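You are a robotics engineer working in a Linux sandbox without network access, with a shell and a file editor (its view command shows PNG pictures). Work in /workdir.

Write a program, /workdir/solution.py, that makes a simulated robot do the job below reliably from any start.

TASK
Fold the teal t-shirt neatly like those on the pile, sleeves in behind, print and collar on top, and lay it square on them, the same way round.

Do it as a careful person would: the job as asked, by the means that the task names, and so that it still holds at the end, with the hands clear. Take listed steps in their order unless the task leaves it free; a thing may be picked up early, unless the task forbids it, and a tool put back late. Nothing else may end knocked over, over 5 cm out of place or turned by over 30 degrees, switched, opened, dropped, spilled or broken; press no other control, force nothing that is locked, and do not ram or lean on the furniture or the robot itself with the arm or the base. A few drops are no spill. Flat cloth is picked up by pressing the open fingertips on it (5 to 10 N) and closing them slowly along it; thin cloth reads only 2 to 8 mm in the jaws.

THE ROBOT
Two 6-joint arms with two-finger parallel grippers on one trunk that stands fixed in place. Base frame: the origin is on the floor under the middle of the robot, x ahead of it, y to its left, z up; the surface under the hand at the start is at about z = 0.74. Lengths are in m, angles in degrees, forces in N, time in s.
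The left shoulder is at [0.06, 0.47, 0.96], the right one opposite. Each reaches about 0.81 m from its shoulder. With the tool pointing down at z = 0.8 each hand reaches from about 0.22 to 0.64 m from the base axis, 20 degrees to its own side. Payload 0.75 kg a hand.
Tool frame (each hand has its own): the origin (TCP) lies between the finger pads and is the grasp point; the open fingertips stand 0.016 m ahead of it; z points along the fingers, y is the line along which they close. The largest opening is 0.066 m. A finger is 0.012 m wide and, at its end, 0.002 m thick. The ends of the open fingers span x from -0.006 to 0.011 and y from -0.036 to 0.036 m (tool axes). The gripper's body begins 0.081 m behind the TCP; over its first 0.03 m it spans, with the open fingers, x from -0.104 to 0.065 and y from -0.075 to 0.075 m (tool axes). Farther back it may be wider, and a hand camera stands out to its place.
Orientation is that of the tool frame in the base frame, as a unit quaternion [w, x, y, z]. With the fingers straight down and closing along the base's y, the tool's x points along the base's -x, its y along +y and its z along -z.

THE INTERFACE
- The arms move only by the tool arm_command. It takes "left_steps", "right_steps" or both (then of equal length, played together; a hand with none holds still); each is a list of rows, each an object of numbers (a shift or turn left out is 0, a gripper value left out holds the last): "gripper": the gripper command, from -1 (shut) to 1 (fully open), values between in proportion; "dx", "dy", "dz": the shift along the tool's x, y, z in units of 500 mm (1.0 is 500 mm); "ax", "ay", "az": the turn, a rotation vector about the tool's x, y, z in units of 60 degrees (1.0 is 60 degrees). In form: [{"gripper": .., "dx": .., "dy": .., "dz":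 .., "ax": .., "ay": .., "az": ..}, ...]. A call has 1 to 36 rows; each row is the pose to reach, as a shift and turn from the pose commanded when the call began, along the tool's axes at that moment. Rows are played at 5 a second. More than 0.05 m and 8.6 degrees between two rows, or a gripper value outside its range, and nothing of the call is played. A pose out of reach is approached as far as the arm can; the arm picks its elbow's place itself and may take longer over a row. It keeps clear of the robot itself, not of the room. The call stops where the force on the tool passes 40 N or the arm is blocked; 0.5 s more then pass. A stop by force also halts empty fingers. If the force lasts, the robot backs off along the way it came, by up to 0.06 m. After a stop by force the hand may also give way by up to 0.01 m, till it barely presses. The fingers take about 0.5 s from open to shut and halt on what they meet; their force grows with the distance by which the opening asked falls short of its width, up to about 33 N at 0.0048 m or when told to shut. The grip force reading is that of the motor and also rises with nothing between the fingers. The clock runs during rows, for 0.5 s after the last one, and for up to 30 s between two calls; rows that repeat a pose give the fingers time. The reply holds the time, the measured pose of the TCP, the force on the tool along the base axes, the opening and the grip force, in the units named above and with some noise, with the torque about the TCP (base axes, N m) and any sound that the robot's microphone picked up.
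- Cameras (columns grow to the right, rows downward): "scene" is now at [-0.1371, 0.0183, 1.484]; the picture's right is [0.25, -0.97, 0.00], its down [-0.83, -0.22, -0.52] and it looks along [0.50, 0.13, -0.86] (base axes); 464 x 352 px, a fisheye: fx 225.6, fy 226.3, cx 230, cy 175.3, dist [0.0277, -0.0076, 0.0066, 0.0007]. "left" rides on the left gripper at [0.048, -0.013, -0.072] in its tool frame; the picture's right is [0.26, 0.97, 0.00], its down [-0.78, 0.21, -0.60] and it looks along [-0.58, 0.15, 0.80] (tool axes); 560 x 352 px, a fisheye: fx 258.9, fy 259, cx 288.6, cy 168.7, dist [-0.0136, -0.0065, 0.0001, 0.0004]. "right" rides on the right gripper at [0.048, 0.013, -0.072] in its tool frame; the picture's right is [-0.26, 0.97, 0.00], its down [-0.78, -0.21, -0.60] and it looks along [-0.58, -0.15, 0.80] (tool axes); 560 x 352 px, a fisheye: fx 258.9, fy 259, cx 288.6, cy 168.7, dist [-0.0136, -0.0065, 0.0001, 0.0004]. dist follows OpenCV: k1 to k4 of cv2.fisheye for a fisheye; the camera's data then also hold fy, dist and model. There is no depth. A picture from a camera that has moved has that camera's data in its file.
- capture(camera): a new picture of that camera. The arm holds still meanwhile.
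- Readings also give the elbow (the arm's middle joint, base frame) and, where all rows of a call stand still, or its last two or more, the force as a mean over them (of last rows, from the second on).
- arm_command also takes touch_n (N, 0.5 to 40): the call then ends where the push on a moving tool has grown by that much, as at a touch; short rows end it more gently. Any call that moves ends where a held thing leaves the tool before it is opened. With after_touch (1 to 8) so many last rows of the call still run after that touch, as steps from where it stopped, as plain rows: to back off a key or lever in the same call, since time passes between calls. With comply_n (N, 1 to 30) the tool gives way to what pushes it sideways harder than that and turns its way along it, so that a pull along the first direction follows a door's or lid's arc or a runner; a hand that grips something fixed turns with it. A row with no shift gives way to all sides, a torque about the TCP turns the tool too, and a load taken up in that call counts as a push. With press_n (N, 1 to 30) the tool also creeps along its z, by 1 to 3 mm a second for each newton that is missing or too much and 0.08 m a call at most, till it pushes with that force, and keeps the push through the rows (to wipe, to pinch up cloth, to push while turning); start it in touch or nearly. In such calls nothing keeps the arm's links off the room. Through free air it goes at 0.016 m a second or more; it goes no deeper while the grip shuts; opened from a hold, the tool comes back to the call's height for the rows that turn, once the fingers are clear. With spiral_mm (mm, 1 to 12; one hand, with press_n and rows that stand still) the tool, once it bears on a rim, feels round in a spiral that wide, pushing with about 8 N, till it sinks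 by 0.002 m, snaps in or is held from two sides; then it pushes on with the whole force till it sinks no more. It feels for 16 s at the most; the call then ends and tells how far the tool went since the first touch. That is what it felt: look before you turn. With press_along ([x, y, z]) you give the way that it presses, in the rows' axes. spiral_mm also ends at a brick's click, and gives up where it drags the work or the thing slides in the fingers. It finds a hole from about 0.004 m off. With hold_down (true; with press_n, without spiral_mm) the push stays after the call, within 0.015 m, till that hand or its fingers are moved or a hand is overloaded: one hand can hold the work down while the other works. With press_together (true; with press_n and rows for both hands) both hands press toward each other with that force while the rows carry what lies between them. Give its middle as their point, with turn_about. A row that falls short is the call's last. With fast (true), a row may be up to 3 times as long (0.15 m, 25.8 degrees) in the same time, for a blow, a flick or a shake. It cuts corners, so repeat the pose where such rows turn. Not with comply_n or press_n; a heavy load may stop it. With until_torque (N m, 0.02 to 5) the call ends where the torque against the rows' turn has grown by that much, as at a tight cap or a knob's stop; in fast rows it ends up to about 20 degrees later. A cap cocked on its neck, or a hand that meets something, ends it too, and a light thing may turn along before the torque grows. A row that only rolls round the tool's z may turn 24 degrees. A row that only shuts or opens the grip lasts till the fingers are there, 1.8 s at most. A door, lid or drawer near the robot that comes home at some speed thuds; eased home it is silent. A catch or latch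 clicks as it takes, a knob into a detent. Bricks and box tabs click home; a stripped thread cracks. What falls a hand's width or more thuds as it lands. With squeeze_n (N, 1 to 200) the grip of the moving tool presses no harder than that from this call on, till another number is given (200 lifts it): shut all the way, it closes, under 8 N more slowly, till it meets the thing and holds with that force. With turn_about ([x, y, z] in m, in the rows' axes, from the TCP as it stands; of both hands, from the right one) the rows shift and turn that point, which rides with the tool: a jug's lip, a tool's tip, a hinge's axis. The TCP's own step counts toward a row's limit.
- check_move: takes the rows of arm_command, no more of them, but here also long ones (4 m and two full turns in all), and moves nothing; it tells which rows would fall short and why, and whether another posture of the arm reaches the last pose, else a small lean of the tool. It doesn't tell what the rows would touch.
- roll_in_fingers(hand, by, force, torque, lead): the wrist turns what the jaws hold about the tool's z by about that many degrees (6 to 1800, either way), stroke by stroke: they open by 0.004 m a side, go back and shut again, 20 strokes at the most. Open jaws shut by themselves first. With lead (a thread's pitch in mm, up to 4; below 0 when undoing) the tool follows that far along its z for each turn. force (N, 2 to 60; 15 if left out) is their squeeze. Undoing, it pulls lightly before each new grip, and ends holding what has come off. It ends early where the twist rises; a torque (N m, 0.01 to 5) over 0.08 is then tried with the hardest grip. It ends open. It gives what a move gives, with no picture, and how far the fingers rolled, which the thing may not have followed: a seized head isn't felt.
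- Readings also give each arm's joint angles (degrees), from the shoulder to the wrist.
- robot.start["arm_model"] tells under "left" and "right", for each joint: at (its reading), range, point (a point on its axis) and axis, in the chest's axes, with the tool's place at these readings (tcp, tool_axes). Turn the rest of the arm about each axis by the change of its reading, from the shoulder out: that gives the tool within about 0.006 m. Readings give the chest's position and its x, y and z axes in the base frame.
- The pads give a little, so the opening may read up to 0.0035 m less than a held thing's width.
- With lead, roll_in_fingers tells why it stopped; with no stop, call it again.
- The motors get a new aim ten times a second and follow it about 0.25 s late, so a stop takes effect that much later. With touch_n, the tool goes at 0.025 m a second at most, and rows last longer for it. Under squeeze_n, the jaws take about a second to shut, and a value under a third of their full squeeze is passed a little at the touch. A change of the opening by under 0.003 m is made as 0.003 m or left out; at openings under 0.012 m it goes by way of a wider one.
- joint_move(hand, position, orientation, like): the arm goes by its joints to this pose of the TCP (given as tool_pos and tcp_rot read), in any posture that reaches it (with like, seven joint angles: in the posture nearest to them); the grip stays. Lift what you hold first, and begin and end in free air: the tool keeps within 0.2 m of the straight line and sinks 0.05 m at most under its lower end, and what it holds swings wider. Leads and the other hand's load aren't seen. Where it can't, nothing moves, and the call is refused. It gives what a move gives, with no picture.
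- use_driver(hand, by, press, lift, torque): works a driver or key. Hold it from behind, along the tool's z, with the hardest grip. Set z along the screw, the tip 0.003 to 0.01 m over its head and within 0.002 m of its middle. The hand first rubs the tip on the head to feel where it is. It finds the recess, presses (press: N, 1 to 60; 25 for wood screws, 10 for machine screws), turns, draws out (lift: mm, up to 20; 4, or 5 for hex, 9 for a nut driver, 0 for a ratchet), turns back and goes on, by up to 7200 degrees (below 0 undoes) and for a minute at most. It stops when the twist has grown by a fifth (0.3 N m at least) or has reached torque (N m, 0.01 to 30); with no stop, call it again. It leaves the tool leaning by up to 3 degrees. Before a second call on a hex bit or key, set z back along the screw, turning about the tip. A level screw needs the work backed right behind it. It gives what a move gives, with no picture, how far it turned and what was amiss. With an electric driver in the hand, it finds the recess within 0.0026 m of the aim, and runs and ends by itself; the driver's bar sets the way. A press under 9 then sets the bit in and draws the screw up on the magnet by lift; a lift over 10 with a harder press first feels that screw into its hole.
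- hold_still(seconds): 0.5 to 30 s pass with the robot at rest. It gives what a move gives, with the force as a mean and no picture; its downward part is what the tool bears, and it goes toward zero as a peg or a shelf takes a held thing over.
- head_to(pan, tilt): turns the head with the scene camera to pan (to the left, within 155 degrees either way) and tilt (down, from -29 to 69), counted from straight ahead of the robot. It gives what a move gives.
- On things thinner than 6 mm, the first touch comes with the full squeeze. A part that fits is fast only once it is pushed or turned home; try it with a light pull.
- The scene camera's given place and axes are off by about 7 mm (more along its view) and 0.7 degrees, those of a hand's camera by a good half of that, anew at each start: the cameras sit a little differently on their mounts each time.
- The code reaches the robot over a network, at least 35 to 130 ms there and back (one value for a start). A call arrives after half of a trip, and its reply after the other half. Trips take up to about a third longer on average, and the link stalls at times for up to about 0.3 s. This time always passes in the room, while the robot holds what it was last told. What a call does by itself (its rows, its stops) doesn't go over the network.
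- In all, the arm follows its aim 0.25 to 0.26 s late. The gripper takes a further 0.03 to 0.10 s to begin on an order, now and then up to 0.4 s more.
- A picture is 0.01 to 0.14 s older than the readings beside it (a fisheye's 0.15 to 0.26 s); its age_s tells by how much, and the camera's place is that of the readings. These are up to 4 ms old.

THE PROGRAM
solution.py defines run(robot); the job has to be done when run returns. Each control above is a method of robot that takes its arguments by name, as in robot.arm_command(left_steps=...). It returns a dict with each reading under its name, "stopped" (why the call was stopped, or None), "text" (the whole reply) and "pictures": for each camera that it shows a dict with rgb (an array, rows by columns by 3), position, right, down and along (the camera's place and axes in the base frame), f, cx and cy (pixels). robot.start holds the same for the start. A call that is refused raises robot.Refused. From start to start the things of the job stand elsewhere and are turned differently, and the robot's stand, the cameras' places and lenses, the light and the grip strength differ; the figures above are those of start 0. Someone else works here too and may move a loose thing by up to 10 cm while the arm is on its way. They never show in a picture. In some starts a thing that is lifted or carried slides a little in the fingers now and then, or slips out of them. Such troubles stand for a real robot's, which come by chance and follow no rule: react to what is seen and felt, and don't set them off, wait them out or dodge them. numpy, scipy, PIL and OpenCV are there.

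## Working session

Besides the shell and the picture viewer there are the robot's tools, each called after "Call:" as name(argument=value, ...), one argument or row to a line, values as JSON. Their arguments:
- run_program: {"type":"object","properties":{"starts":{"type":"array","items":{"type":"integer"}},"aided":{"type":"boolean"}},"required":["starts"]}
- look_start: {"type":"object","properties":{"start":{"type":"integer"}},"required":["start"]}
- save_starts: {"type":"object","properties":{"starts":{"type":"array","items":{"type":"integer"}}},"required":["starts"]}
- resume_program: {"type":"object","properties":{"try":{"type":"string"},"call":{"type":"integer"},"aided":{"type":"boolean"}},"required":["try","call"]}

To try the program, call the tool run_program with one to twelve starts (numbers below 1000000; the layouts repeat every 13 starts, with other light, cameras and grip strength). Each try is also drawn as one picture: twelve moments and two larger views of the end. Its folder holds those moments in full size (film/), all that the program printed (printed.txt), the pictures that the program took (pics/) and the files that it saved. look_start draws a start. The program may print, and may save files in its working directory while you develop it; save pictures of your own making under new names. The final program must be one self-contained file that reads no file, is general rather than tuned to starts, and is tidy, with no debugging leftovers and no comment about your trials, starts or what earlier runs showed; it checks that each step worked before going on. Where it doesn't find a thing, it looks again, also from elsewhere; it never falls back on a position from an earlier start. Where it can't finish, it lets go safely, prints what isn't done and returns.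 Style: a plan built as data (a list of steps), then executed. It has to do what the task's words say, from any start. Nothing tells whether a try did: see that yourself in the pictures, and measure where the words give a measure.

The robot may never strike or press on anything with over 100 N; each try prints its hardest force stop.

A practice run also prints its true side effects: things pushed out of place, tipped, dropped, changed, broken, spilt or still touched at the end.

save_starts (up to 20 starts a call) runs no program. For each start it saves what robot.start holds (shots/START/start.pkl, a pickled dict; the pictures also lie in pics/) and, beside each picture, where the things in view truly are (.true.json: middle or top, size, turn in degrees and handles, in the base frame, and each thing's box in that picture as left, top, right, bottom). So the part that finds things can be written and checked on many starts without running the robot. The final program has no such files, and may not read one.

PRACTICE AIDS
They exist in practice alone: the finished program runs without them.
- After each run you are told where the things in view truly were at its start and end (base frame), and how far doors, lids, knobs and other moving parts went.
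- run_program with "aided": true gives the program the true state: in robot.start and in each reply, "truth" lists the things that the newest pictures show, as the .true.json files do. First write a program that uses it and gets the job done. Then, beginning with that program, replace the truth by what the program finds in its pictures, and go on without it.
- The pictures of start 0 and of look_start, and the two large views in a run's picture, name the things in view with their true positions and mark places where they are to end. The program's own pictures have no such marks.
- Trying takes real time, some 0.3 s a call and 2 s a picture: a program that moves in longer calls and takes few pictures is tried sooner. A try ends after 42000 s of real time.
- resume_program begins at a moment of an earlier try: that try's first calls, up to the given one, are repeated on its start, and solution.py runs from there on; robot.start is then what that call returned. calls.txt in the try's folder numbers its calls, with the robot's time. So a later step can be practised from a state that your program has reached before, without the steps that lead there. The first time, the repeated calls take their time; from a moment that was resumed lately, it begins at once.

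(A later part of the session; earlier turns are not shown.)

View /workdir/dev/t2.png

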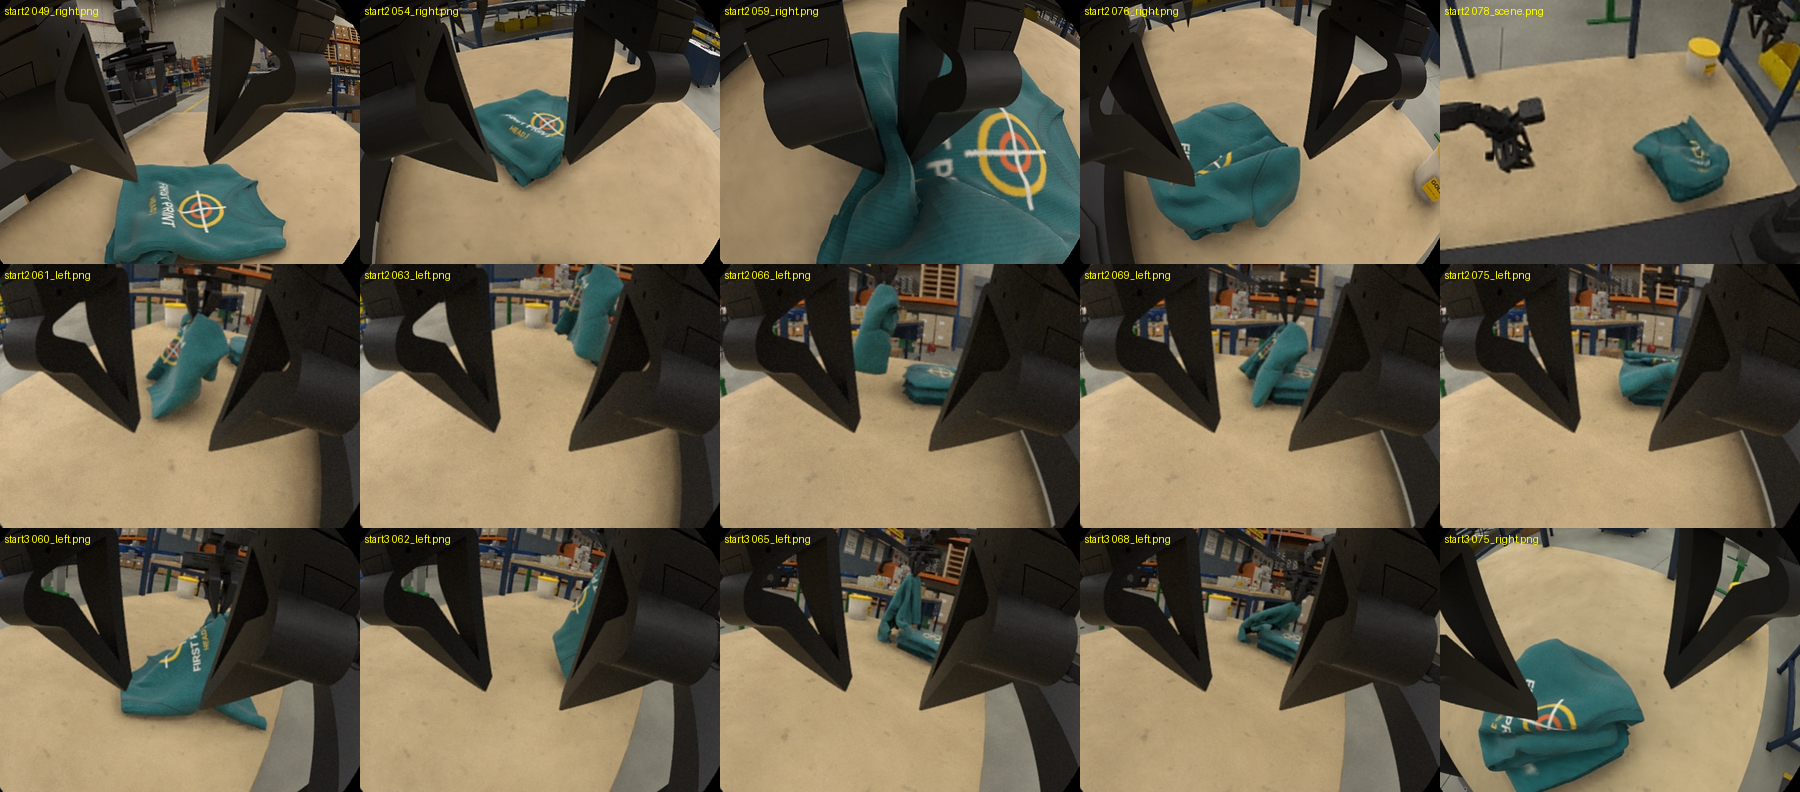

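```bash
cd /workdir; ls; ls dev runs; cat dev/lib0.py
```

```text
dev
pics
runs
shots
solution.py
start0
dev:
all.png
e1.py
e2.py
e3.py
e4.py
e5.py
geo.py
lib0.py
mock.py
multi.py
reach.py
sheet.py
t.png
t2.png
tops.py

runs:
002_start12
003_start0
003_start12
003_start5
004_start0
004_start1
004_start10
004_start11
004_start2
004_start3
004_start4
004_start7
005_start4
006_start0
006_start1
006_start10
006_start11
006_start12
006_start2
006_start3
006_start4
006_start5
006_start6
006_start7
006_start8
import time
import numpy as np, cv2
from scipy.spatial.transform import Rotation as Rot, Slerp
HANDS=('left','right')
DOWN=np.array([[-1.,0,0],[0,1,0],[0,0,-1]])
def quat_R(q): return Rot.from_quat([q[1],q[2],q[3],q[0]]).as_matrix()
def rotv(v): return Rot.from_rotvec(v).as_matrix()
def ori(yaw=0,lean=0,toward=0):
    """fingers down, turned by yaw about z, tips leaning by lean toward azimuth"""
    a=np.radians(toward)
    return rotv(np.radians(lean)*np.array([np.sin(a),-np.cos(a),0]))@rotv([0,0,np.radians(yaw)])@DOWN
class Arms:
    def __init__(s,robot):
        s.r=robot; s.last=robot.start
        s.cmd={h:s.meas(h) for h in HANDS}
        s.grip={h:1.0 for h in HANDS}
    def meas(s,h): return np.array(s.last[h+'_tool_pos']),quat_R(s.last[h+'_tcp_rot'])
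    def row(s,h,p,R,g):
        p0,R0=s.cmd[h]
        d=R0.T@(p-p0)/0.5; a=Rot.from_matrix(R0.T@R).as_rotvec()/np.radians(60)
        return dict(dx=d[0],dy=d[1],dz=d[2],ax=a[0],ay=a[1],az=a[2],gripper=g)
    def play(s,tr,**kw):
        n=len(next(iter(tr.values())))
        for i in range(0,n,36):
            args={h+'_steps':[{k:float(v) for k,v in s.row(h,*w).items()} for w in t[i:i+36]] for h,t in tr.items()}
            s.last=s.r.arm_command(**args,**kw)
            for h,t in tr.items():
                w=t[i:i+36][-1]; s.cmd[h]=(w[0],w[1]); s.grip[h]=w[2]
            bad=s.last['stopped'] or [(k,v) for k,v in s.last.items() if 'out of reach' in k]
            if bad:
                print('STOP',bad); _print('STOP',str(bad)[:150])
                for h in tr: s.cmd[h]=s.meas(h)
                break
        return s.last
    def path(s,way,step=0.04,turn=8,hold=0,**kw):
        """way: {hand:[(p,R[,g]),...]} equal lengths"""
        tr={h:[] for h in way}; cur={h:(s.cmd[h][0],s.cmd[h][1],s.grip[h]) for h in way}
        for k in range(len(next(iter(way.values())))):
            n=1; tg={}
            for h in way:
                w=way[h][k]; p=np.array(w[0],float) if w[0] is not None else cur[h][0]; R=w[1] if w[1] is not None else cur[h][1]; g=w[2] if len(w)>2 else cur[h][2]
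                tg[h]=(p,R,g)
                n=max(n,int(np.ceil(np.linalg.norm(p-cur[h][0])/step)),int(np.ceil(np.degrees(Rot.from_matrix(cur[h][1].T@R).magnitude())/turn)))
            for h in way:
                p0,R0,g0=cur[h]; p,R,g=tg[h]; v=Rot.from_matrix(R0.T@R).as_rotvec()
                for i in range(1,n+1): t=i/n; tr[h].append((p0+(p-p0)*t,R0@rotv(v*t),g0+(g-g0)*t))
                cur[h]=tg[h]
        for h in way: tr[h]+=[tr[h][-1]]*hold
        return s.play(tr,**kw)
    def go(s,step=0.04,turn=8,hold=0,kw={},**t): return s.path({h:[w] for h,w in t.items()},step,turn,hold,**kw)
    def show(s,tag,hands=HANDS):
        for h in hands:
            p,R=s.meas(h); pc,Rc=s.cmd[h]
            print(f"{tag} t={s.last['time_s']:.1f} {h} p={np.round(p,4)} err={np.round((p-pc)*1000,1)} rerr={np.round(np.degrees(Rot.from_matrix(R@Rc.T).as_rotvec()),1)} F={s.last[h+'_contact_force']} T={s.last[h+'_torque']} w={s.last[h+'_width']} g={s.last[h+'_grasp_force']}")
    def snap(s,*cams):
        return [s.r.capture(camera=c) for c in cams]
TIP=np.array([0.0025,0,0.016]); ZT=0.742
def gv(w): return float(np.clip(2*w/0.066-1,-1,1))
def tcp(tip,R): return np.asarray(tip,float)-R@TIP
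def W(xy,h,R,g=None):
    p=tcp([xy[0],xy[1],ZT+h],R)
    return (p,R) if g is None else (p,R,g)
SH={'left':np.array([0.06,0.47,0.96]),'right':np.array([0.06,-0.47,0.96])}
def margin(h,tip,R):
    Wp=np.asarray(tip)-R[:,2]*0.216-SH[h]; r=np.hypot(Wp[0],Wp[1]); z=Wp[2]
    a,b=0.306,0.300; ez=a*np.cos(np.radians(81))
    mx=np.sqrt(max(0,(a+b-0.002)**2-z*z)) if z>ez*2 else a*np.sin(np.radians(81))+np.sqrt(b*b-(z-ez)**2)
    return mx-r
def reach_lean(h,xy,yaw,need=0.02):
    best=None
    for l in (0,10,-10,20,-20,30,-30,40,-40):
        m=margin(h,[xy[0],xy[1],ZT],ori(yaw,l,yaw))
        if m>=need: return l
        if best is None or m>best[0]: best=(m,l)
    return best[1]
def truth(A,name='teal t-shirt',cam='scene'):
    r=A.r.capture(camera=cam)
    for t in r.get('truth',[]):
        if t['name']==name:
            if name=='teal t-shirt': print('TRUTH',t['own_corners'],t['neck'],'top',t['top_z'],'open',t['lies_open'])
            return t
MODEL=np.array([[0,0.1505],[0,-0.1505],[0.306,-0.23],[0.306,0.23],[0.385,0]])
def fit(t,idx):
    P=np.array(t['own_corners']+[t['neck']])[idx,:2]; M=MODEL[idx]
    a=(P-P.mean(0)); b=(M-M.mean(0)); th=np.arctan2((b[:,0]*a[:,1]-b[:,1]*a[:,0]).sum(),(a*b).sum())
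    R=np.array([[np.cos(th),-np.sin(th)],[np.sin(th),np.cos(th)]]); o=P.mean(0)-R@M.mean(0)
    print('fit',np.round(o,3),round(np.degrees(th),1),'res',np.round(np.linalg.norm(M@R.T+o-P,axis=1)*1000))
    return o,np.degrees(th)
def R2(yaw): a=np.radians(yaw); return np.array([[np.cos(a),-np.sin(a)],[np.sin(a),np.cos(a)]])
def pinch(A,tg,w,depth=0.012,base=0.0,n=6):
    A.path({h:[W(xy,base+0.05,R,gv(w))] for h,(xy,R) in tg.items()},step=0.048,turn=8.4)
    A.path({h:[W(xy,base+0.012,R),W(xy,base,R),W(xy,base-depth,R)] for h,(xy,R) in tg.items()},step=0.02,hold=1); A.show('press',tg)
    A.play({h:[W(xy,base-depth+0.0003*(i%2),R,gv(w*(1-(i+1)/n))) for i in range(n)]+[W(xy,base-depth,R,-1.)] for h,(xy,R) in tg.items()}); A.show('shut',tg)
_print=print
def print(*a):
    with open('log.txt','a') as f: _print(*a,file=f)
def tilt(R,deg,vec):
    v=np.array([vec[0],vec[1],0.]); v/=np.linalg.norm(v)
    return rotv(np.radians(deg)*np.array([v[1],-v[0],0]))@R
LAY=[(0.423,0.035),(0.453,0.061),(0.423,0.016),(0.474,-0.041),(0.495,-0.087),(0.484,0.015),(0.426,-0.061),(0.441,-0.047),(0.433,-0.077),(0.433,-0.076),(0.428,0.04),(0.502,-0.089),(0.401,0.07)]
def layout(t): return int(np.argmin([np.hypot(t['centre'][0]-a,t['centre'][1]-b) for a,b in LAY]))
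def pinch(A,tg,w,depth=0.009,base=0.0,n=3,close=True):
    A.path({h:[W(xy,base+0.05,R,gv(w)),W(xy,base+0.012,R)] for h,(xy,R) in tg.items()},step=0.048,turn=8.4)
    cor={h:np.clip((A.cmd[h][0]-A.meas(h)[0])[:2],-0.008,0.008) for h in tg}
    tg={h:(xy+cor[h],R) for h,(xy,R) in tg.items()}
    A.path({h:[W(xy,base,R),W(xy,base-depth,R)] for h,(xy,R) in tg.items()},step=0.02); A.show('press',tg)
    if close:
        A.play({h:[W(xy,base-depth,R,gv(w*(1-(i+1)/n))) for i in range(n)] for h,(xy,R) in tg.items()}); A.show('shut',tg)

def ik(h,p,R):
    Wp=p-R[:,2]*0.2-SH[h]; r=np.hypot(Wp[0],Wp[1]); D=np.hypot(r,Wp[2]); a,b=0.306,0.300
    if D>a+b-0.003: return None
    phi=np.arctan2(Wp[1],Wp[0]); el=np.arctan2(r,Wp[2])
    t1=el-np.arccos((a*a+D*D-b*b)/(2*a*D)); t2=el+np.arccos((b*b+D*D-a*a)/(2*b*D))
    al,q6,be=Rot.from_matrix((rotv([0,0,phi])@rotv([0,t2,0])).T@R).as_euler('ZYZ',degrees=True)
    q2=np.degrees(t1)-11.2
    return np.array([np.degrees(phi),q2,np.degrees(t2)-q2,al,q6,be])
LO=np.array([-175,-104,2,-175,5,-175]); HI=np.array([175,70,178,175,126,175])
def roll(A,to):
    n=int(np.ceil(max(abs(v) for v in to.values())/23.))
    A.play({h:[(A.cmd[h][0],A.cmd[h][1]@rotv([0,0,-np.radians(v)*(i+1)/n]),A.grip[h]) for i in range(n)] for h,v in to.items()})
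```

```bash
cd /workdir; cat dev/e5.py; cat dev/mock.py; cat dev/tops.py dev/multi.py dev/sheet.py dev/geo.py
```

```text
MOCK=False
def seen(A,idx,expect):
    t=truth(A)
    return expect if MOCK else fit(t,idx)
def slide(A,o,yaw,G,c1,yaw1,Y,bulge,w=0.04):
    C=np.array([0.195,0]); c0=o+R2(yaw)@C
    def at(h,c,y,e=0): return c+R2(y)@((G[h]-C)*(1+e))
    L0={h:reach_lean(h,at(h,c0,yaw),yaw,0.015) for h in HANDS}; L1={h:reach_lean(h,at(h,c1,yaw1,0.06),yaw1,0.015) for h in HANDS}; print(L0,L1)
    pinch(A,{h:(at(h,c0,yaw),ori(yaw+Y[h],L0[h],yaw)) for h in HANDS},w,close=False,depth=0.007)
    way={h:[] for h in HANDS}
    for s in np.linspace(0,1,int(abs(yaw1-yaw)/6)+3)[1:]:
        y=yaw+(yaw1-yaw)*s; c=c0+(c1-c0)*s+np.sin(np.pi*s)*np.array(bulge)
        for h in HANDS: way[h].append(W(at(h,c,y,0.03+0.03*s),-0.005,ori(y+Y[h],L0[h]+(L1[h]-L0[h])*s,y)))
    A.path(way); A.show('turned')
    A.path({h:[W(at(h,c1,yaw1,0.06),0.05,ori(yaw1+Y[h],L1[h],yaw1))] for h in HANDS},step=0.03)
def fold(A,P,B,d,w,H,S,lean_top,lean_end,over,shift=np.zeros(2),base=0.0):
    pinch(A,{h:(P[h],B[h]) for h in HANDS},w,n=1,base=base)
    u=P['left']-P['right']; u/=np.linalg.norm(u); T={'left':u*0.002,'right':-u*0.002}
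    A.path({h:[W(P[h]+T[h]-d*0.01,0.03,B[h]),W(P[h]+T[h]-d*S+shift,H+0.012,tilt(B[h],lean_top,-d))] for h in HANDS},step=0.03); A.show('top')
    truth(A)
    P={h:P[h]+shift for h in HANDS}; E={h:tilt(B[h],lean_end,-d) for h in HANDS}
    A.path({h:[W(P[h]+T[h]+d*(-S+(S+over)*0.5),H*0.62,tilt(B[h],lean_top,-d)),W(P[h]+T[h]+d*over,0.008+base*2,E[h])] for h in HANDS},step=0.025); A.show('down')
    A.path({h:[W(P[h]+d*over,0.008+base*2,E[h],gv(0.018+base*2)),W(P[h]+d*(over+0.01),0.05+base*2,E[h]),W(P[h]+(u*0.08 if h=='left' else -u*0.05),0.14,B[h],gv(w))] for h in HANDS},step=0.04)
    A.snap('right')
    return (P['left']+P['right'])/2+d*over
def side_fold(A,o,yaw,side,over,le):
    R=R2(yaw); d=R@np.array([0,side])
    P={'left':o+R@[0.335,0.09*side],'right':o+R@[0.035,0.09*side]}; Y={'left':-180,'right':0}
    B={h:ori(yaw+Y[h],reach_lean(h,P[h]+d*over*(side<0),yaw,0.01),yaw) for h in HANDS}
    return fold(A,P,B,d,0.04,0.145,0.14,25,le,over)
def run(robot):
    A=Arms(robot); t0=time.time()
    robot.head_to(pan=-10,tilt=52)
    t=truth(A); o,yaw=fit(t,[0,1,2,3,4]); k=layout(t)
    #   mode, half-fold opening, transfer opening, offset inside edge, beyond
    V={0:('same',0.04,0.04,0.012,0.03),
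       1:('same',0.055,0.06,0.02,0.03),
       2:('same',0.04,0.05,0.03,0.06),
       3:('flip',0.04,0.04,0.012,0.03),
       4:('flip',0.055,0.06,0.02,0.03),
       5:('flip',0.04,0.05,0.03,0.0),
       6:('side',0.04,0.05,0.015,0),
       7:('side',0.055,0.066,0.03,0),
       8:('flip',0.05,0.066,0.012,0.03),
       10:('same',0.05,0.066,0.012,0.0),
       11:('side',0.05,0.066,0.015,0),
       12:('flip',0.05,0.05,0.02,0.06)}[k]
    print('variant',k,V); mode,w2,w3,inside,beyond=V
    slide(A,o,yaw,{'left':np.array([0.26,0.125]),'right':np.array([0.10,-0.09])},np.array([0.46,0.02]),93,{'left':0,'right':0},[0.02,0.04])
    A.path({h:[W([0.38,0.27 if h=='left' else -0.2],0.14,ori(90))] for h in HANDS},step=0.045); roll(A,{'left':-180})
    o,yaw=seen(A,[0,1,2,3,4],(np.array([0.46,-0.175]),90))
    side_fold(A,o,yaw,1,0.06,20)
    o,yaw=seen(A,[1,2,4],(np.array([0.40,-0.175]),90))
    side_fold(A,o,yaw,-1,0.04,0)
    def strip(expect):
        t=truth(A)
        if MOCK: return expect
        c=np.array(t['own_corners'])[:,:2]; hem=(c[0]+c[1])/2; u=np.array(t['neck'][:2])-hem; u/=np.linalg.norm(u)
        return np.array(t['neck'][:2])-u*0.385,np.degrees(np.arctan2(u[1],u[0]))
    o,yaw=strip((np.array([0.43,-0.175]),90))
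    roll(A,{'left':180})
    slide(A,o,yaw,{'left':np.array([0.28,0.01]),'right':np.array([0.07,-0.01])},np.array([0.45,0.02]),8,{'left':0,'right':0},[0.0,0.02],w=0.06)
    A.path({h:[W([0.42,0.2 if h=='left' else -0.18],0.14,ori(0))] for h in HANDS},step=0.045); roll(A,{'left':-85,'right':90})
    o,yaw=strip((np.array([0.257,-0.007]),8))
    pile=[x for x in robot.capture(camera='scene').get('truth',[])+robot.start.get('truth',[]) if x['name'].startswith('folded') and x['centre'][2]>0.78]
    pile=pile[0] if pile else dict(centre=[0.517,-0.494],yaw=-90)
    pc=np.array(pile['centre'][:2]); py=pile['yaw']+90; pu,pv=R2(py).T
    u,v=R2(yaw).T; mid=o+u*0.18
    P={'left':mid+v*0.063,'right':mid-v*0.063}; B={'left':ori(yaw-90,35,yaw-90),'right':ori(yaw+90,35,yaw+90)}
    shift=np.array([0,max(-0.03,pc[1]+0.33)-mid[1]])
    d=u if mode=='flip' else -u
    edge=fold(A,P,B,d,w2,0.20 if mode=='flip' else 0.18,0.16 if mode=='flip' else 0.13,10,5,0.04 if mode=='flip' else 0.07,shift,base=0.003)+d*0.012
    A.path({'left':[W([0.36,0.2],0.16,ori(-70,20,-70))],'right':[W([0.4,-0.22],0.16,ori(90,10,90))]},step=0.048,turn=8.4)
    truth(A); A.snap('left','right')
    look=W([0.36,0.03],0.13,ori(-80,30,-80))
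    if mode=='side':
        Q=edge+u*0.09-v*(0.09-inside); roll(A,{'right':-90+yaw})
        L=reach_lean('right',Q,yaw,0.02); B=ori(yaw,L,yaw); E=ori(py,L,py)
        pinch(A,{'right':(Q,B)},w3,n=2); A.snap('right')
        s1=pc-pv*(0.09-inside*0.7)-pu*0.01; s0=s1+pv*0.2
        A.path({'right':[W(Q-v*0.01,0.04,B),W(s0,0.13,E)]},step=0.02,turn=6); A.snap('right'); truth(A)
        A.path({'left':[look],'right':[W((s0+s1)/2,0.11,E)]},step=0.02); A.snap('left'); truth(A)
        A.path({'right':[W(s1,0.06+0.015,E)]},step=0.02); out=-pv
    else:
        Q=edge-d*inside; L=reach_lean('right',Q,yaw+90,0.015); B=ori(yaw+90,L,yaw+90); E=ori(py+90,L,py+90); print('lean',L)
        pinch(A,{'right':(Q,B)},w3,n=2); A.snap('right')
        A.path({'right':[W(Q,0.04,B),W(Q-d*0.05-v*0.04,0.15,B)]},step=0.025); A.snap('left'); A.show('half')
        s0=pc+pu*(0.1+beyond); s1=pc-pu*0.09
        A.path({'right':[W([0.42,Q[1]-0.12],0.27,B)]},step=0.025); A.snap('left'); truth(A)
        A.path({'left':[look]*2,'right':[W(s0,0.28,E),W(s0,0.06+0.175,E)]},step=0.03,turn=6); A.show('over')
        A.snap('left'); truth(A)
        A.path({'right':[W((s0+s1)/2,0.06+0.10,E)]},step=0.02); A.snap('left')
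        A.path({'right':[W(s1,0.06+0.015,E)]},step=0.02); out=-pu
    A.show('laid'); A.snap('left','right')
    A.path({'right':[W(s1,0.06+0.015,E,gv(0.03)),W(s1+out*0.01,0.06+0.07,E),W(pc+[0.02,-0.1],0.22,ori(py+70),1.)]},step=0.04); A.snap('left','right')
    A.path({'right':[W([0.52,-0.58],0.3,ori(py+70))]},step=0.048); truth(A)
    _print('wall',round(time.time()-t0))
import sys,pickle,json,os,numpy as np
src=open('/workdir/solution.py').read(); G={}; exec(src,G); G['MOCK']=True; G['print']=lambda *a:None
from scipy.spatial.transform import Rotation as Rot
class Mock:
    def __init__(s,k):
        s.k=k; s.start=pickle.load(open(f'/workdir/shots/{k}/start.pkl','rb')); s.tr=json.load(open(f'/workdir/shots/{k}/pics/000_scene.true.json'))['things']; s.start['truth']=s.tr
        s.st=dict(s.start); s.n=0; s.t=0; s.q={}
        s.c={h:(np.array(s.st[h+'_tool_pos']),G['quat_R'](s.st[h+'_tcp_rot'])) for h in ('left','right')}
    def head_to(s,**k): return s.st
    def capture(s,**k): return dict(truth=s.tr)
    def arm_command(s,**kw):
        s.n+=1; s.t+=0.6+0.2*max(len(v) for k,v in kw.items() if k.endswith('steps'))
        for h in ('left','right'):
            if h+'_steps' not in kw: continue
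            p0,R0=s.c[h]; pp,Rp=p0,R0; msg=None
            for i,r in enumerate(kw[h+'_steps']):
                p=p0+R0@np.array([r['dx'],r['dy'],r['dz']])*0.5; R=R0@Rot.from_rotvec(np.array([r['ax'],r['ay'],r['az']])*np.radians(60)).as_matrix()
                dv=np.degrees(Rot.from_matrix(Rp.T@R).as_rotvec()); dp=np.linalg.norm(p-pp)
                if dp>0.05 or np.linalg.norm(dv)>(24 if dp<1e-6 and np.hypot(dv[0],dv[1])<1e-3 else 8.6): msg=('step',dp,dv)
                q=G['ik'](h,p,R)
                if q is None: msg=('far',np.round(p,3))
                elif (q<G['LO']+2).any() or (q>G['HI']-2).any() or (h in s.q and abs(q-s.q[h]).max()>60): msg=('limit',np.round(p,3),np.round(q))
                if q is not None: s.q[h]=q
                pp,Rp=p,R
            if msg:
                f=sys._getframe(); ls=[]
                while f: 
                    if f.f_code.co_filename=='<string>' and f.f_code.co_name not in('play','path'): ls.append(f'{f.f_code.co_name}:{f.f_lineno}')
                    f=f.f_back
                print(s.k,'call',s.n,h,msg,ls)
            s.c[h]=(p,R); s.st[h+'_tool_pos']=list(p); s.st[h+'_tcp_rot']=list(np.roll(Rot.from_matrix(R).as_quat(),1))
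        return dict(s.st)
for k in map(int,sys.argv[1:]):
    m=Mock(k); G['_print']=lambda *a,**k:None; G['run'](m); print(k,'time',round(m.t),end='; ')
import sys,glob,os
from geo import *
# usage: tops.py runprefix cols res [names]  -> rectified scene pictures
runs=sorted(glob.glob(f'/workdir/runs/{sys.argv[1]}*')); cols=int(sys.argv[2]); res=float(sys.argv[3])
xr=tuple(map(float,os.environ.get('XR','0.15,0.72').split(','))); yr=tuple(map(float,os.environ.get('YR','-0.28,0.34').split(','))); z=float(os.environ.get('Z',0.745))
ims=[]
for r in runs:
    fs=sorted(glob.glob(r+'/pics/*_scene.png'))
    if len(sys.argv)>4: fs=[fs[int(i)] for i in sys.argv[4:] if -len(fs)<=int(i)<len(fs)]
    for f in fs:
        im=top(load(f),z,xr,yr,res)
        im=np.clip(im.astype(float)*float(os.environ.get('G',1.25)),0,255).astype(np.uint8)
        for x in np.arange(0,1,0.1):
            for y in np.arange(-0.7,0.6,0.1): cv2.circle(im,(int((yr[1]-y)/res),int((xr[1]-x)/res)),1,(255,0,0),-1)
        cv2.putText(im,os.path.basename(r)+' '+os.path.basename(f)[:3],(3,14),0,0.5,(255,255,0)); ims.append(im)
while len(ims)%cols: ims.append(ims[0]*0)
save('/workdir/dev/t.png',np.vstack([np.hstack(ims[i:i+cols]) for i in range(0,len(ims),cols)]))
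import sys,glob,os
from PIL import Image, ImageDraw
# multi.py out cols scale run:cam:idx,idx ...
out=sys.argv[1]; cols=int(sys.argv[2]); sc=float(sys.argv[3]); fs=[]
for a in sys.argv[4:]:
    run,cam,idx=a.split(':')
    for r in sorted(glob.glob(f'/workdir/runs/{run}')):
        L=sorted(glob.glob(f'{r}/pics/*_{cam}.png'))
        fs+=[L[int(i)] for i in idx.split(',') if -len(L)<=int(i)<len(L)]
W,H=int(480*sc),int(352*sc); o=Image.new('RGB',(W*cols,H*((len(fs)+cols-1)//cols)))
for i,f in enumerate(fs):
    im=Image.open(f).convert('RGB')
    if 'scene' not in f: im=im.rotate(180).crop((40,0,520,352))
    else: im=im.crop((130,70,370,246))
    im=im.resize((W,H),Image.LANCZOS); ImageDraw.Draw(im).text((5,5),f.split('/')[3][4:]+' '+os.path.basename(f),fill=(255,255,0)); o.paste(im,((i%cols)*W,(i//cols)*H))
o.save(out)
import sys,glob,os
from PIL import Image, ImageDraw
def sheet(run,names,out,cols=3,scale=1.0):
    fs=[]
    for n in names: fs+=sorted(glob.glob(f'{run}/pics/{n}.png'))
    W,H=int(560*scale),int(352*scale)
    rows=(len(fs)+cols-1)//cols
    o=Image.new('RGB',(W*cols,H*rows))
    for i,f in enumerate(fs):
        im=Image.open(f).convert('RGB')
        if 'scene' not in f: im=im.rotate(180)
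        im=im.resize((int(im.width*scale),int(im.height*scale)),Image.LANCZOS)
        ImageDraw.Draw(im).text((5,5),os.path.basename(f),fill=(255,255,0))
        o.paste(im,((i%cols)*W,(i//cols)*H))
    o.save(out)
if __name__=='__main__':
    run=glob.glob(f'/workdir/runs/{sys.argv[1]}*')[0]
    sheet(run,sys.argv[4:],'/workdir/dev/t.png',int(sys.argv[2]),float(sys.argv[3]))
import numpy as np, cv2, pickle, json
def project(cam,P):
    P=np.asarray(P,float); d=P-np.asarray(cam['position'])
    x=d@np.asarray(cam['right']);y=d@np.asarray(cam['down']);z=d@np.asarray(cam['along'])
    r=np.hypot(x,y)+1e-12; th=np.arctan2(r,z); k=cam['dist']
    t=th*(1+k[0]*th**2+k[1]*th**4+k[2]*th**6+k[3]*th**8)
    return np.stack([cam['cx']+cam['f']*t*x/r,cam['cy']+cam['fy']*t*y/r],-1)
def top(cam,z=0.742,xr=(0.1,0.9),yr=(-0.7,0.5),res=0.001):
    xs=np.arange(xr[1],xr[0],-res);ys=np.arange(yr[1],yr[0],-res)
    X,Y=np.meshgrid(xs,ys,indexing='ij')
    uv=project(cam,np.stack([X,Y,np.full_like(X,z)],-1)).astype(np.float32)
    return cv2.remap(cam['rgb'],uv[...,0],uv[...,1],cv2.INTER_CUBIC)
def grid(im,xr=(0.1,0.9),yr=(-0.7,0.5),res=0.001,step=0.1):
    im=im.copy()
    for x in np.arange(np.ceil(xr[0]/step)*step,xr[1],step):
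        r=int((xr[1]-x)/res); cv2.line(im,(0,r),(im.shape[1],r),(255,255,255),1); cv2.putText(im,f'{x:.2f}',(0,r-2),0,0.4,(255,0,0))
    for y in np.arange(np.ceil(yr[0]/step)*step,yr[1],step):
        c=int((yr[1]-y)/res); cv2.line(im,(c,0),(c,im.shape[0]),(255,255,255),1); cv2.putText(im,f'{y:.2f}',(c+2,12),0,0.4,(255,0,0))
    return im
def load(path):
    from PIL import Image
    c=json.load(open(path.replace('.png','.json'))); c['rgb']=np.array(Image.open(path).convert('RGB')); return c
def save(p,im):
    cv2.imwrite(p,im[...,::-1] if im.ndim==3 else im)
```

View /workdir/start0/pics/000_scene.png

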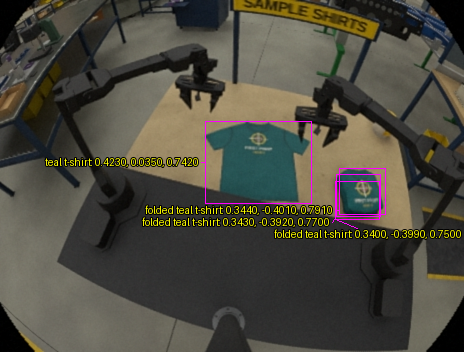

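```bash
cd /workdir; ls runs/006_start2 runs/006_start2/pics runs/006_start2/film | head -80; cat runs/006_start2/log.txt | cut -c1-220 | tail -50
```

```text
runs/006_start2:
calls.txt
film
film.png
log.txt
pics
printed.txt
solution.py

runs/006_start2/film:
00_0s.png
01_9s.png
02_22s.png
03_30s.png
04_40s.png
05_53s.png
06_57s.png
07_62s.png
08_69s.png
09_79s.png
10_93s.png
11_95s.png

runs/006_start2/pics:
000_left.json
000_left.png
000_right.json
000_right.png
000_scene.json
000_scene.png
002_scene.json
002_scene.png
010_scene.json
010_scene.png
016_scene.json
016_scene.png
019_right.json
019_right.png
020_scene.json
020_scene.png
026_scene.json
026_scene.png
029_right.json
029_right.png
030_scene.json
030_scene.png
039_scene.json
039_scene.png
040_scene.json
040_scene.png
046_scene.json
046_scene.png
049_right.json
049_right.png
052_scene.json
052_scene.png
053_left.json
053_left.png
054_right.json
054_right.png
059_right.json
059_right.png
061_left.json
061_left.png
063_left.json
063_left.png
064_scene.json
064_scene.png
066_left.json
066_left.png
067_scene.json
067_scene.png
069_left.json
069_left.png
071_left.json
071_left.png
072_right.json
072_right.png
075_left.json
075_left.png
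top t=24.6 left p=[0.494  0.1676 0.9017] err=[ -5.2  -1.1 -11.8] rerr=[ 1.1  1.4 -0.6] F=[0.3, -1.2, -5.1] T=[-0.1, 0.03, -0.05] w=0.0037 g=9.1
top t=24.6 right p=[ 0.5064 -0.1294  0.8981] err=[ -6.1   0.6 -15.4] rerr=[-0.8  1.8  0.7] F=[0.0, -0.2, -5.2] T=[0.02, 0.07, 0.09] w=0.0037 g=9.5
TRUTH [[0.5, -0.165, 0.846], [0.601, -0.158, 0.742], [0.666, 0.152, 0.742], [0.488, 0.141, 0.762]] [0.503, 0.218, 0.825] top 0.903 open 0.39
down t=27.4 left p=[0.3075 0.1584 0.7698] err=[ 6.9 -1.4  4.8] rerr=[-0.2 -1.   0.4] F=[1.8, -1.9, 3.5] T=[0.13, 0.05, -0.01] w=0.0037 g=9.4
down t=27.4 right p=[ 0.3197 -0.1347  0.7725] err=[5.7 4.2 7.5] rerr=[ 0.6 -0.7 -0.2] F=[1.7, 1.6, 4.5] T=[-0.11, 0.06, 0.0] w=0.0037 g=10.2
TRUTH [[0.356, -0.171, 0.742], [0.545, -0.163, 0.742], [0.614, 0.148, 0.742], [0.43, 0.136, 0.742]] [0.379, 0.211, 0.742] top 0.765 open 0.79
fit [ 0.397 -0.171] 92.7 res [2. 3. 3.]
press t=32.3 left p=[0.4737 0.1635 0.7583] err=[ 0.7 -3.7  9.3] rerr=[-0.1 -0.6 -0.4] F=[-9.2, 6.7, 10.3] T=[0.17, 0.26, 0.04] w=0.0398 g=0.7
press t=32.3 right p=[ 0.4878 -0.125   0.7586] err=[-1.9  6.6  9.6] rerr=[ 0.7 -0.1  0.1] F=[-10.1, -7.2, 10.2] T=[-0.18, 0.12, -0.05] w=0.0388 g=0.4
shut t=37.9 left p=[0.4759 0.1618 0.7586] err=[ 2.9 -5.4  9.6] rerr=[-0.5 -0.8 -0.2] F=[-6.8, 4.4, 7.6] T=[-0.07, -0.02, -0.05] w=0.0037 g=11.4
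shut t=37.9 right p=[ 0.4901 -0.1248  0.7587] err=[0.4 6.8 9.7] rerr=[ 0.9 -0.4  0.1] F=[-3.5, -1.4, 9.0] T=[-0.11, 0.05, -0.13] w=0.0037 g=28.0
top t=40.1 left p=[0.342  0.1618 0.9069] err=[ 4.1  0.3 -6.6] rerr=[ 0.3 -0.4 -0.1] F=[9.8, -9.0, -1.8] T=[-0.06, -0.2, -0.08] w=0.0034 g=11.1
top t=40.1 right p=[ 0.3551 -0.1344  0.9072] err=[ 3.3  2.8 -6.3] rerr=[ 0.1 -0.   0.2] F=[11.2, 10.5, -1.0] T=[0.08, -0.2, 0.07] w=0.0034 g=27.5
TRUTH [[0.368, -0.168, 0.742], [0.357, -0.165, 0.846], [0.35, 0.138, 0.769], [0.437, 0.134, 0.742]] [0.324, 0.207, 0.82] top 0.904 open 0.27
down t=42.7 left p=[0.5111 0.1646 0.7714] err=[ 0.1 -4.9  5.4] rerr=[-0.6 -0.3 -0.7] F=[0.7, -1.1, 2.7] T=[-0.06, 0.1, -0.06] w=0.0034 g=10.6
down t=42.7 right p=[ 0.5244 -0.1223  0.772 ] err=[-0.5  6.8  6. ] rerr=[0.9 0.1 0.4] F=[2.6, 2.2, 3.5] T=[0.04, 0.14, 0.08] w=0.0034 g=27.5
TRUTH [[0.373, -0.168, 0.742], [0.499, -0.161, 0.742], [0.4, 0.143, 0.746], [0.439, 0.134, 0.741]] [0.438, 0.21, 0.742] top 0.765 open 0.62
{'left': 0, 'right': 0} {'left': 40, 'right': 0}
press t=49.8 left p=[0.4305 0.1068 0.761 ] err=[ 3.6  0.9 10. ] rerr=[-0.2 -0.6  0.1] F=[-7.7, 8.3, 11.5] T=[0.2, 0.38, -0.08] w=0.0602 g=0.3
press t=49.8 right p=[ 0.4494 -0.0989  0.7592] err=[4.  5.1 8.2] rerr=[ 0.9 -0.6  0.1] F=[2.9, 1.7, 5.9] T=[-0.18, 0.16, 0.12] w=0.0605 g=0.1
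STOP [('left hand out of reach, approached as far as the arm can', 'row 11 (row 11: the arm would meet the other arm; short by 0.011 m and 7.0 degrees)')]
turned t=52.5 left p=[0.5108 0.0943 0.7602] err=[0. 0. 0.] rerr=[0. 0. 0.] F=[-10.7, 12.5, 8.3] T=[-0.18, -0.01, 0.05] w=0.0598 g=0.0
turned t=52.5 right p=[ 0.3482 -0.0407  0.7589] err=[0. 0. 0.] rerr=[0. 0. 0.] F=[-4.6, -11.1, 5.6] T=[0.15, -0.02, 0.06] w=0.0602 g=0.1
STOP stopped in row 2 (left hand): the arm was blocked (arm near the other arm); the commanded pose is now the measured one
TRUTH [[0.253, -0.014, 0.742], [0.338, -0.118, 0.742], [0.526, 0.141, 0.746], [0.542, 0.104, 0.741]] [0.602, 0.148, 0.742] top 0.764 open 0.62
STOP [('right hand out of reach, approached as far as the arm can', 'row 2 (row 2: joint 2 at its end (1 is at the shoulder); short by 0.01 m and 0.0 degrees)')]
press t=60.0 left p=[0.3965 0.0872 0.7632] err=[0. 0. 0.] rerr=[0. 0. 0.] F=[-0.4, 2.5, 6.2] T=[0.03, 0.09, 0.07] w=0.0398 g=0.1
press t=60.0 right p=[ 0.4733 -0.0251  0.7663] err=[0. 0. 0.] rerr=[0. 0. 0.] F=[-2.0, -0.1, 4.0] T=[-0.21, 0.08, 0.0] w=0.0405 g=0.0
STOP [('right hand out of reach, approached as far as the arm can', 'row 1 (row 1: joint 2 at its end (1 is at the shoulder); short by 0.01 m and 1.0 degrees)')]
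shut t=61.3 left p=[0.3923 0.0806 0.7611] err=[0. 0. 0.] rerr=[0. 0. 0.] F=[-2.3, 0.9, 11.0] T=[0.12, 0.0, 0.13] w=0.0031 g=10.7
shut t=61.3 right p=[ 0.4737 -0.0252  0.7642] err=[0. 0. 0.] rerr=[0. 0. 0.] F=[-6.9, -4.5, 7.1] T=[0.01, 0.14, -0.01] w=0.0048 g=7.8
STOP [('right hand out of reach, approached as far as the arm can', 'row 2 (row 2: joint 2 at its end (1 is at the shoulder); short by 0.013 m and 1.0 degrees)')]
top t=62.4 left p=[0.389  0.1005 0.7644] err=[0. 0. 0.] rerr=[0. 0. 0.] F=[2.9, -4.6, -4.3] T=[-0.07, -0.17, 0.01] w=0.0031 g=10.3
top t=62.4 right p=[ 0.4714 -0.0247  0.7677] err=[0. 0. 0.] rerr=[0. 0. 0.] F=[-9.2, -4.8, 3.7] T=[-0.05, 0.0, 0.08] w=0.0041 g=5.9
TRUTH [[0.262, 0.006, 0.742], [0.348, -0.108, 0.742], [0.517, 0.133, 0.746], [0.53, 0.096, 0.741]] [0.59, 0.137, 0.742] top 0.766 open 0.57
down t=65.4 left p=[ 0.3399 -0.0042  0.7749] err=[5.7 7.5 4.4] rerr=[ 0.6 -0.8 -0.2] F=[-0.1, 5.4, 4.9] T=[0.14, -0.04, 0.04] w=0.0027 g=10.0
down t=65.4 right p=[ 0.4179 -0.1286  0.7694] err=[ 1.1  1.3 -1.1] rerr=[ 0.6  0.  -0.3] F=[6.4, 6.9, -1.9] T=[0.04, -0.04, -0.11] w=0.0041 g=6.9
TRUTH [[0.323, 0.018, 0.742], [0.388, -0.108, 0.742], [0.48, 0.024, 0.745], [0.486, -0.005, 0.741]] [0.555, 0.016, 0.742] top 0.783 open 0.37
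lean 0
press t=72.2 right p=[ 0.3987 -0.0574  0.7611] err=[13.3 -7.7 12.1] rerr=[ 0.5 -0.9 -1.1] F=[-7.1, -11.0, 13.4] T=[-0.04, -0.04, 0.01] w=0.0496 g=0.1
shut t=74.4 right p=[ 0.4005 -0.0544  0.7613] err=[15.1 -4.7 12.3] rerr=[ 0.8 -1.2 -1. ] F=[-6.0, -9.4, 11.2] T=[0.11, -0.19, 0.03] w=0.0078 g=23.0
half t=76.7 left p=[0.3569 0.2059 0.9152] err=[-2.   3.  -2.7] rerr=[ 0.7  0.5 -0.5] F=[0.7, -2.2, -4.3] T=[-0.13, 0.02, 0.15] w=0.0398 g=0.1
half t=76.7 right p=[ 0.4567 -0.0678  0.9057] err=[ 3.  -5.9 -2.3] rerr=[-0.3  0.2 -0.9] F=[-16.2, -14.5, -1.8] T=[0.02, -0.14, -0.13] w=0.0075 g=21.2
TRUTH [[0.395, -0.195, 0.896], [0.397, -0.2, 0.909], [0.421, -0.163, 0.863], [0.367, -0.123, 0.818]] [0.477, -0.165, 0.848] top 1.029 open 0.13
over t=81.0 left p=[0.3598 0.043  0.8878] err=[0.8 7.3 0.7] rerr=[ 0.7 -0.5 -0.4] F=[-6.4, 6.8, 1.4] T=[0.14, 0.08, -0.03] w=0.0398 g=0.1
over t=81.0 right p=[ 0.5151 -0.3362  0.997 ] err=[ 1.5 -7.2  4. ] rerr=[ 0.5 -0.3 -0.4] F=[2.6, 1.0, 3.9] T=[-0.1, 0.04, 0.11] w=0.0075 g=21.1
TRUTH [[0.486, -0.341, 0.872], [0.486, -0.346, 0.885], [0.518, -0.363, 0.812], [0.492, -0.273, 0.793]] [0.565, -0.34, 0.824] top 1.006 open 0.13
laid t=85.6 left p=[0.3602 0.0422 0.8881] err=[1.2 6.5 1. ] rerr=[ 0.5 -0.5 -0.5] F=[-5.1, 5.4, 1.7] T=[0.06, 0.08, 0.0] w=0.0398 g=0.0
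laid t=85.6 right p=[ 0.2734 -0.3803  0.8329] err=[ 5.2 -3.6 -0.1] rerr=[ 0.6 -0.3 -0.4] F=[7.8, 1.5, -2.8] T=[-0.06, 0.01, 0.29] w=0.0075 g=20.9
TRUTH [[0.377, -0.363, 0.802], [0.356, -0.374, 0.802], [0.464, -0.431, 0.754], [0.427, -0.254, 0.768]] [0.443, -0.368, 0.809] top 0.844 open 0.33
```

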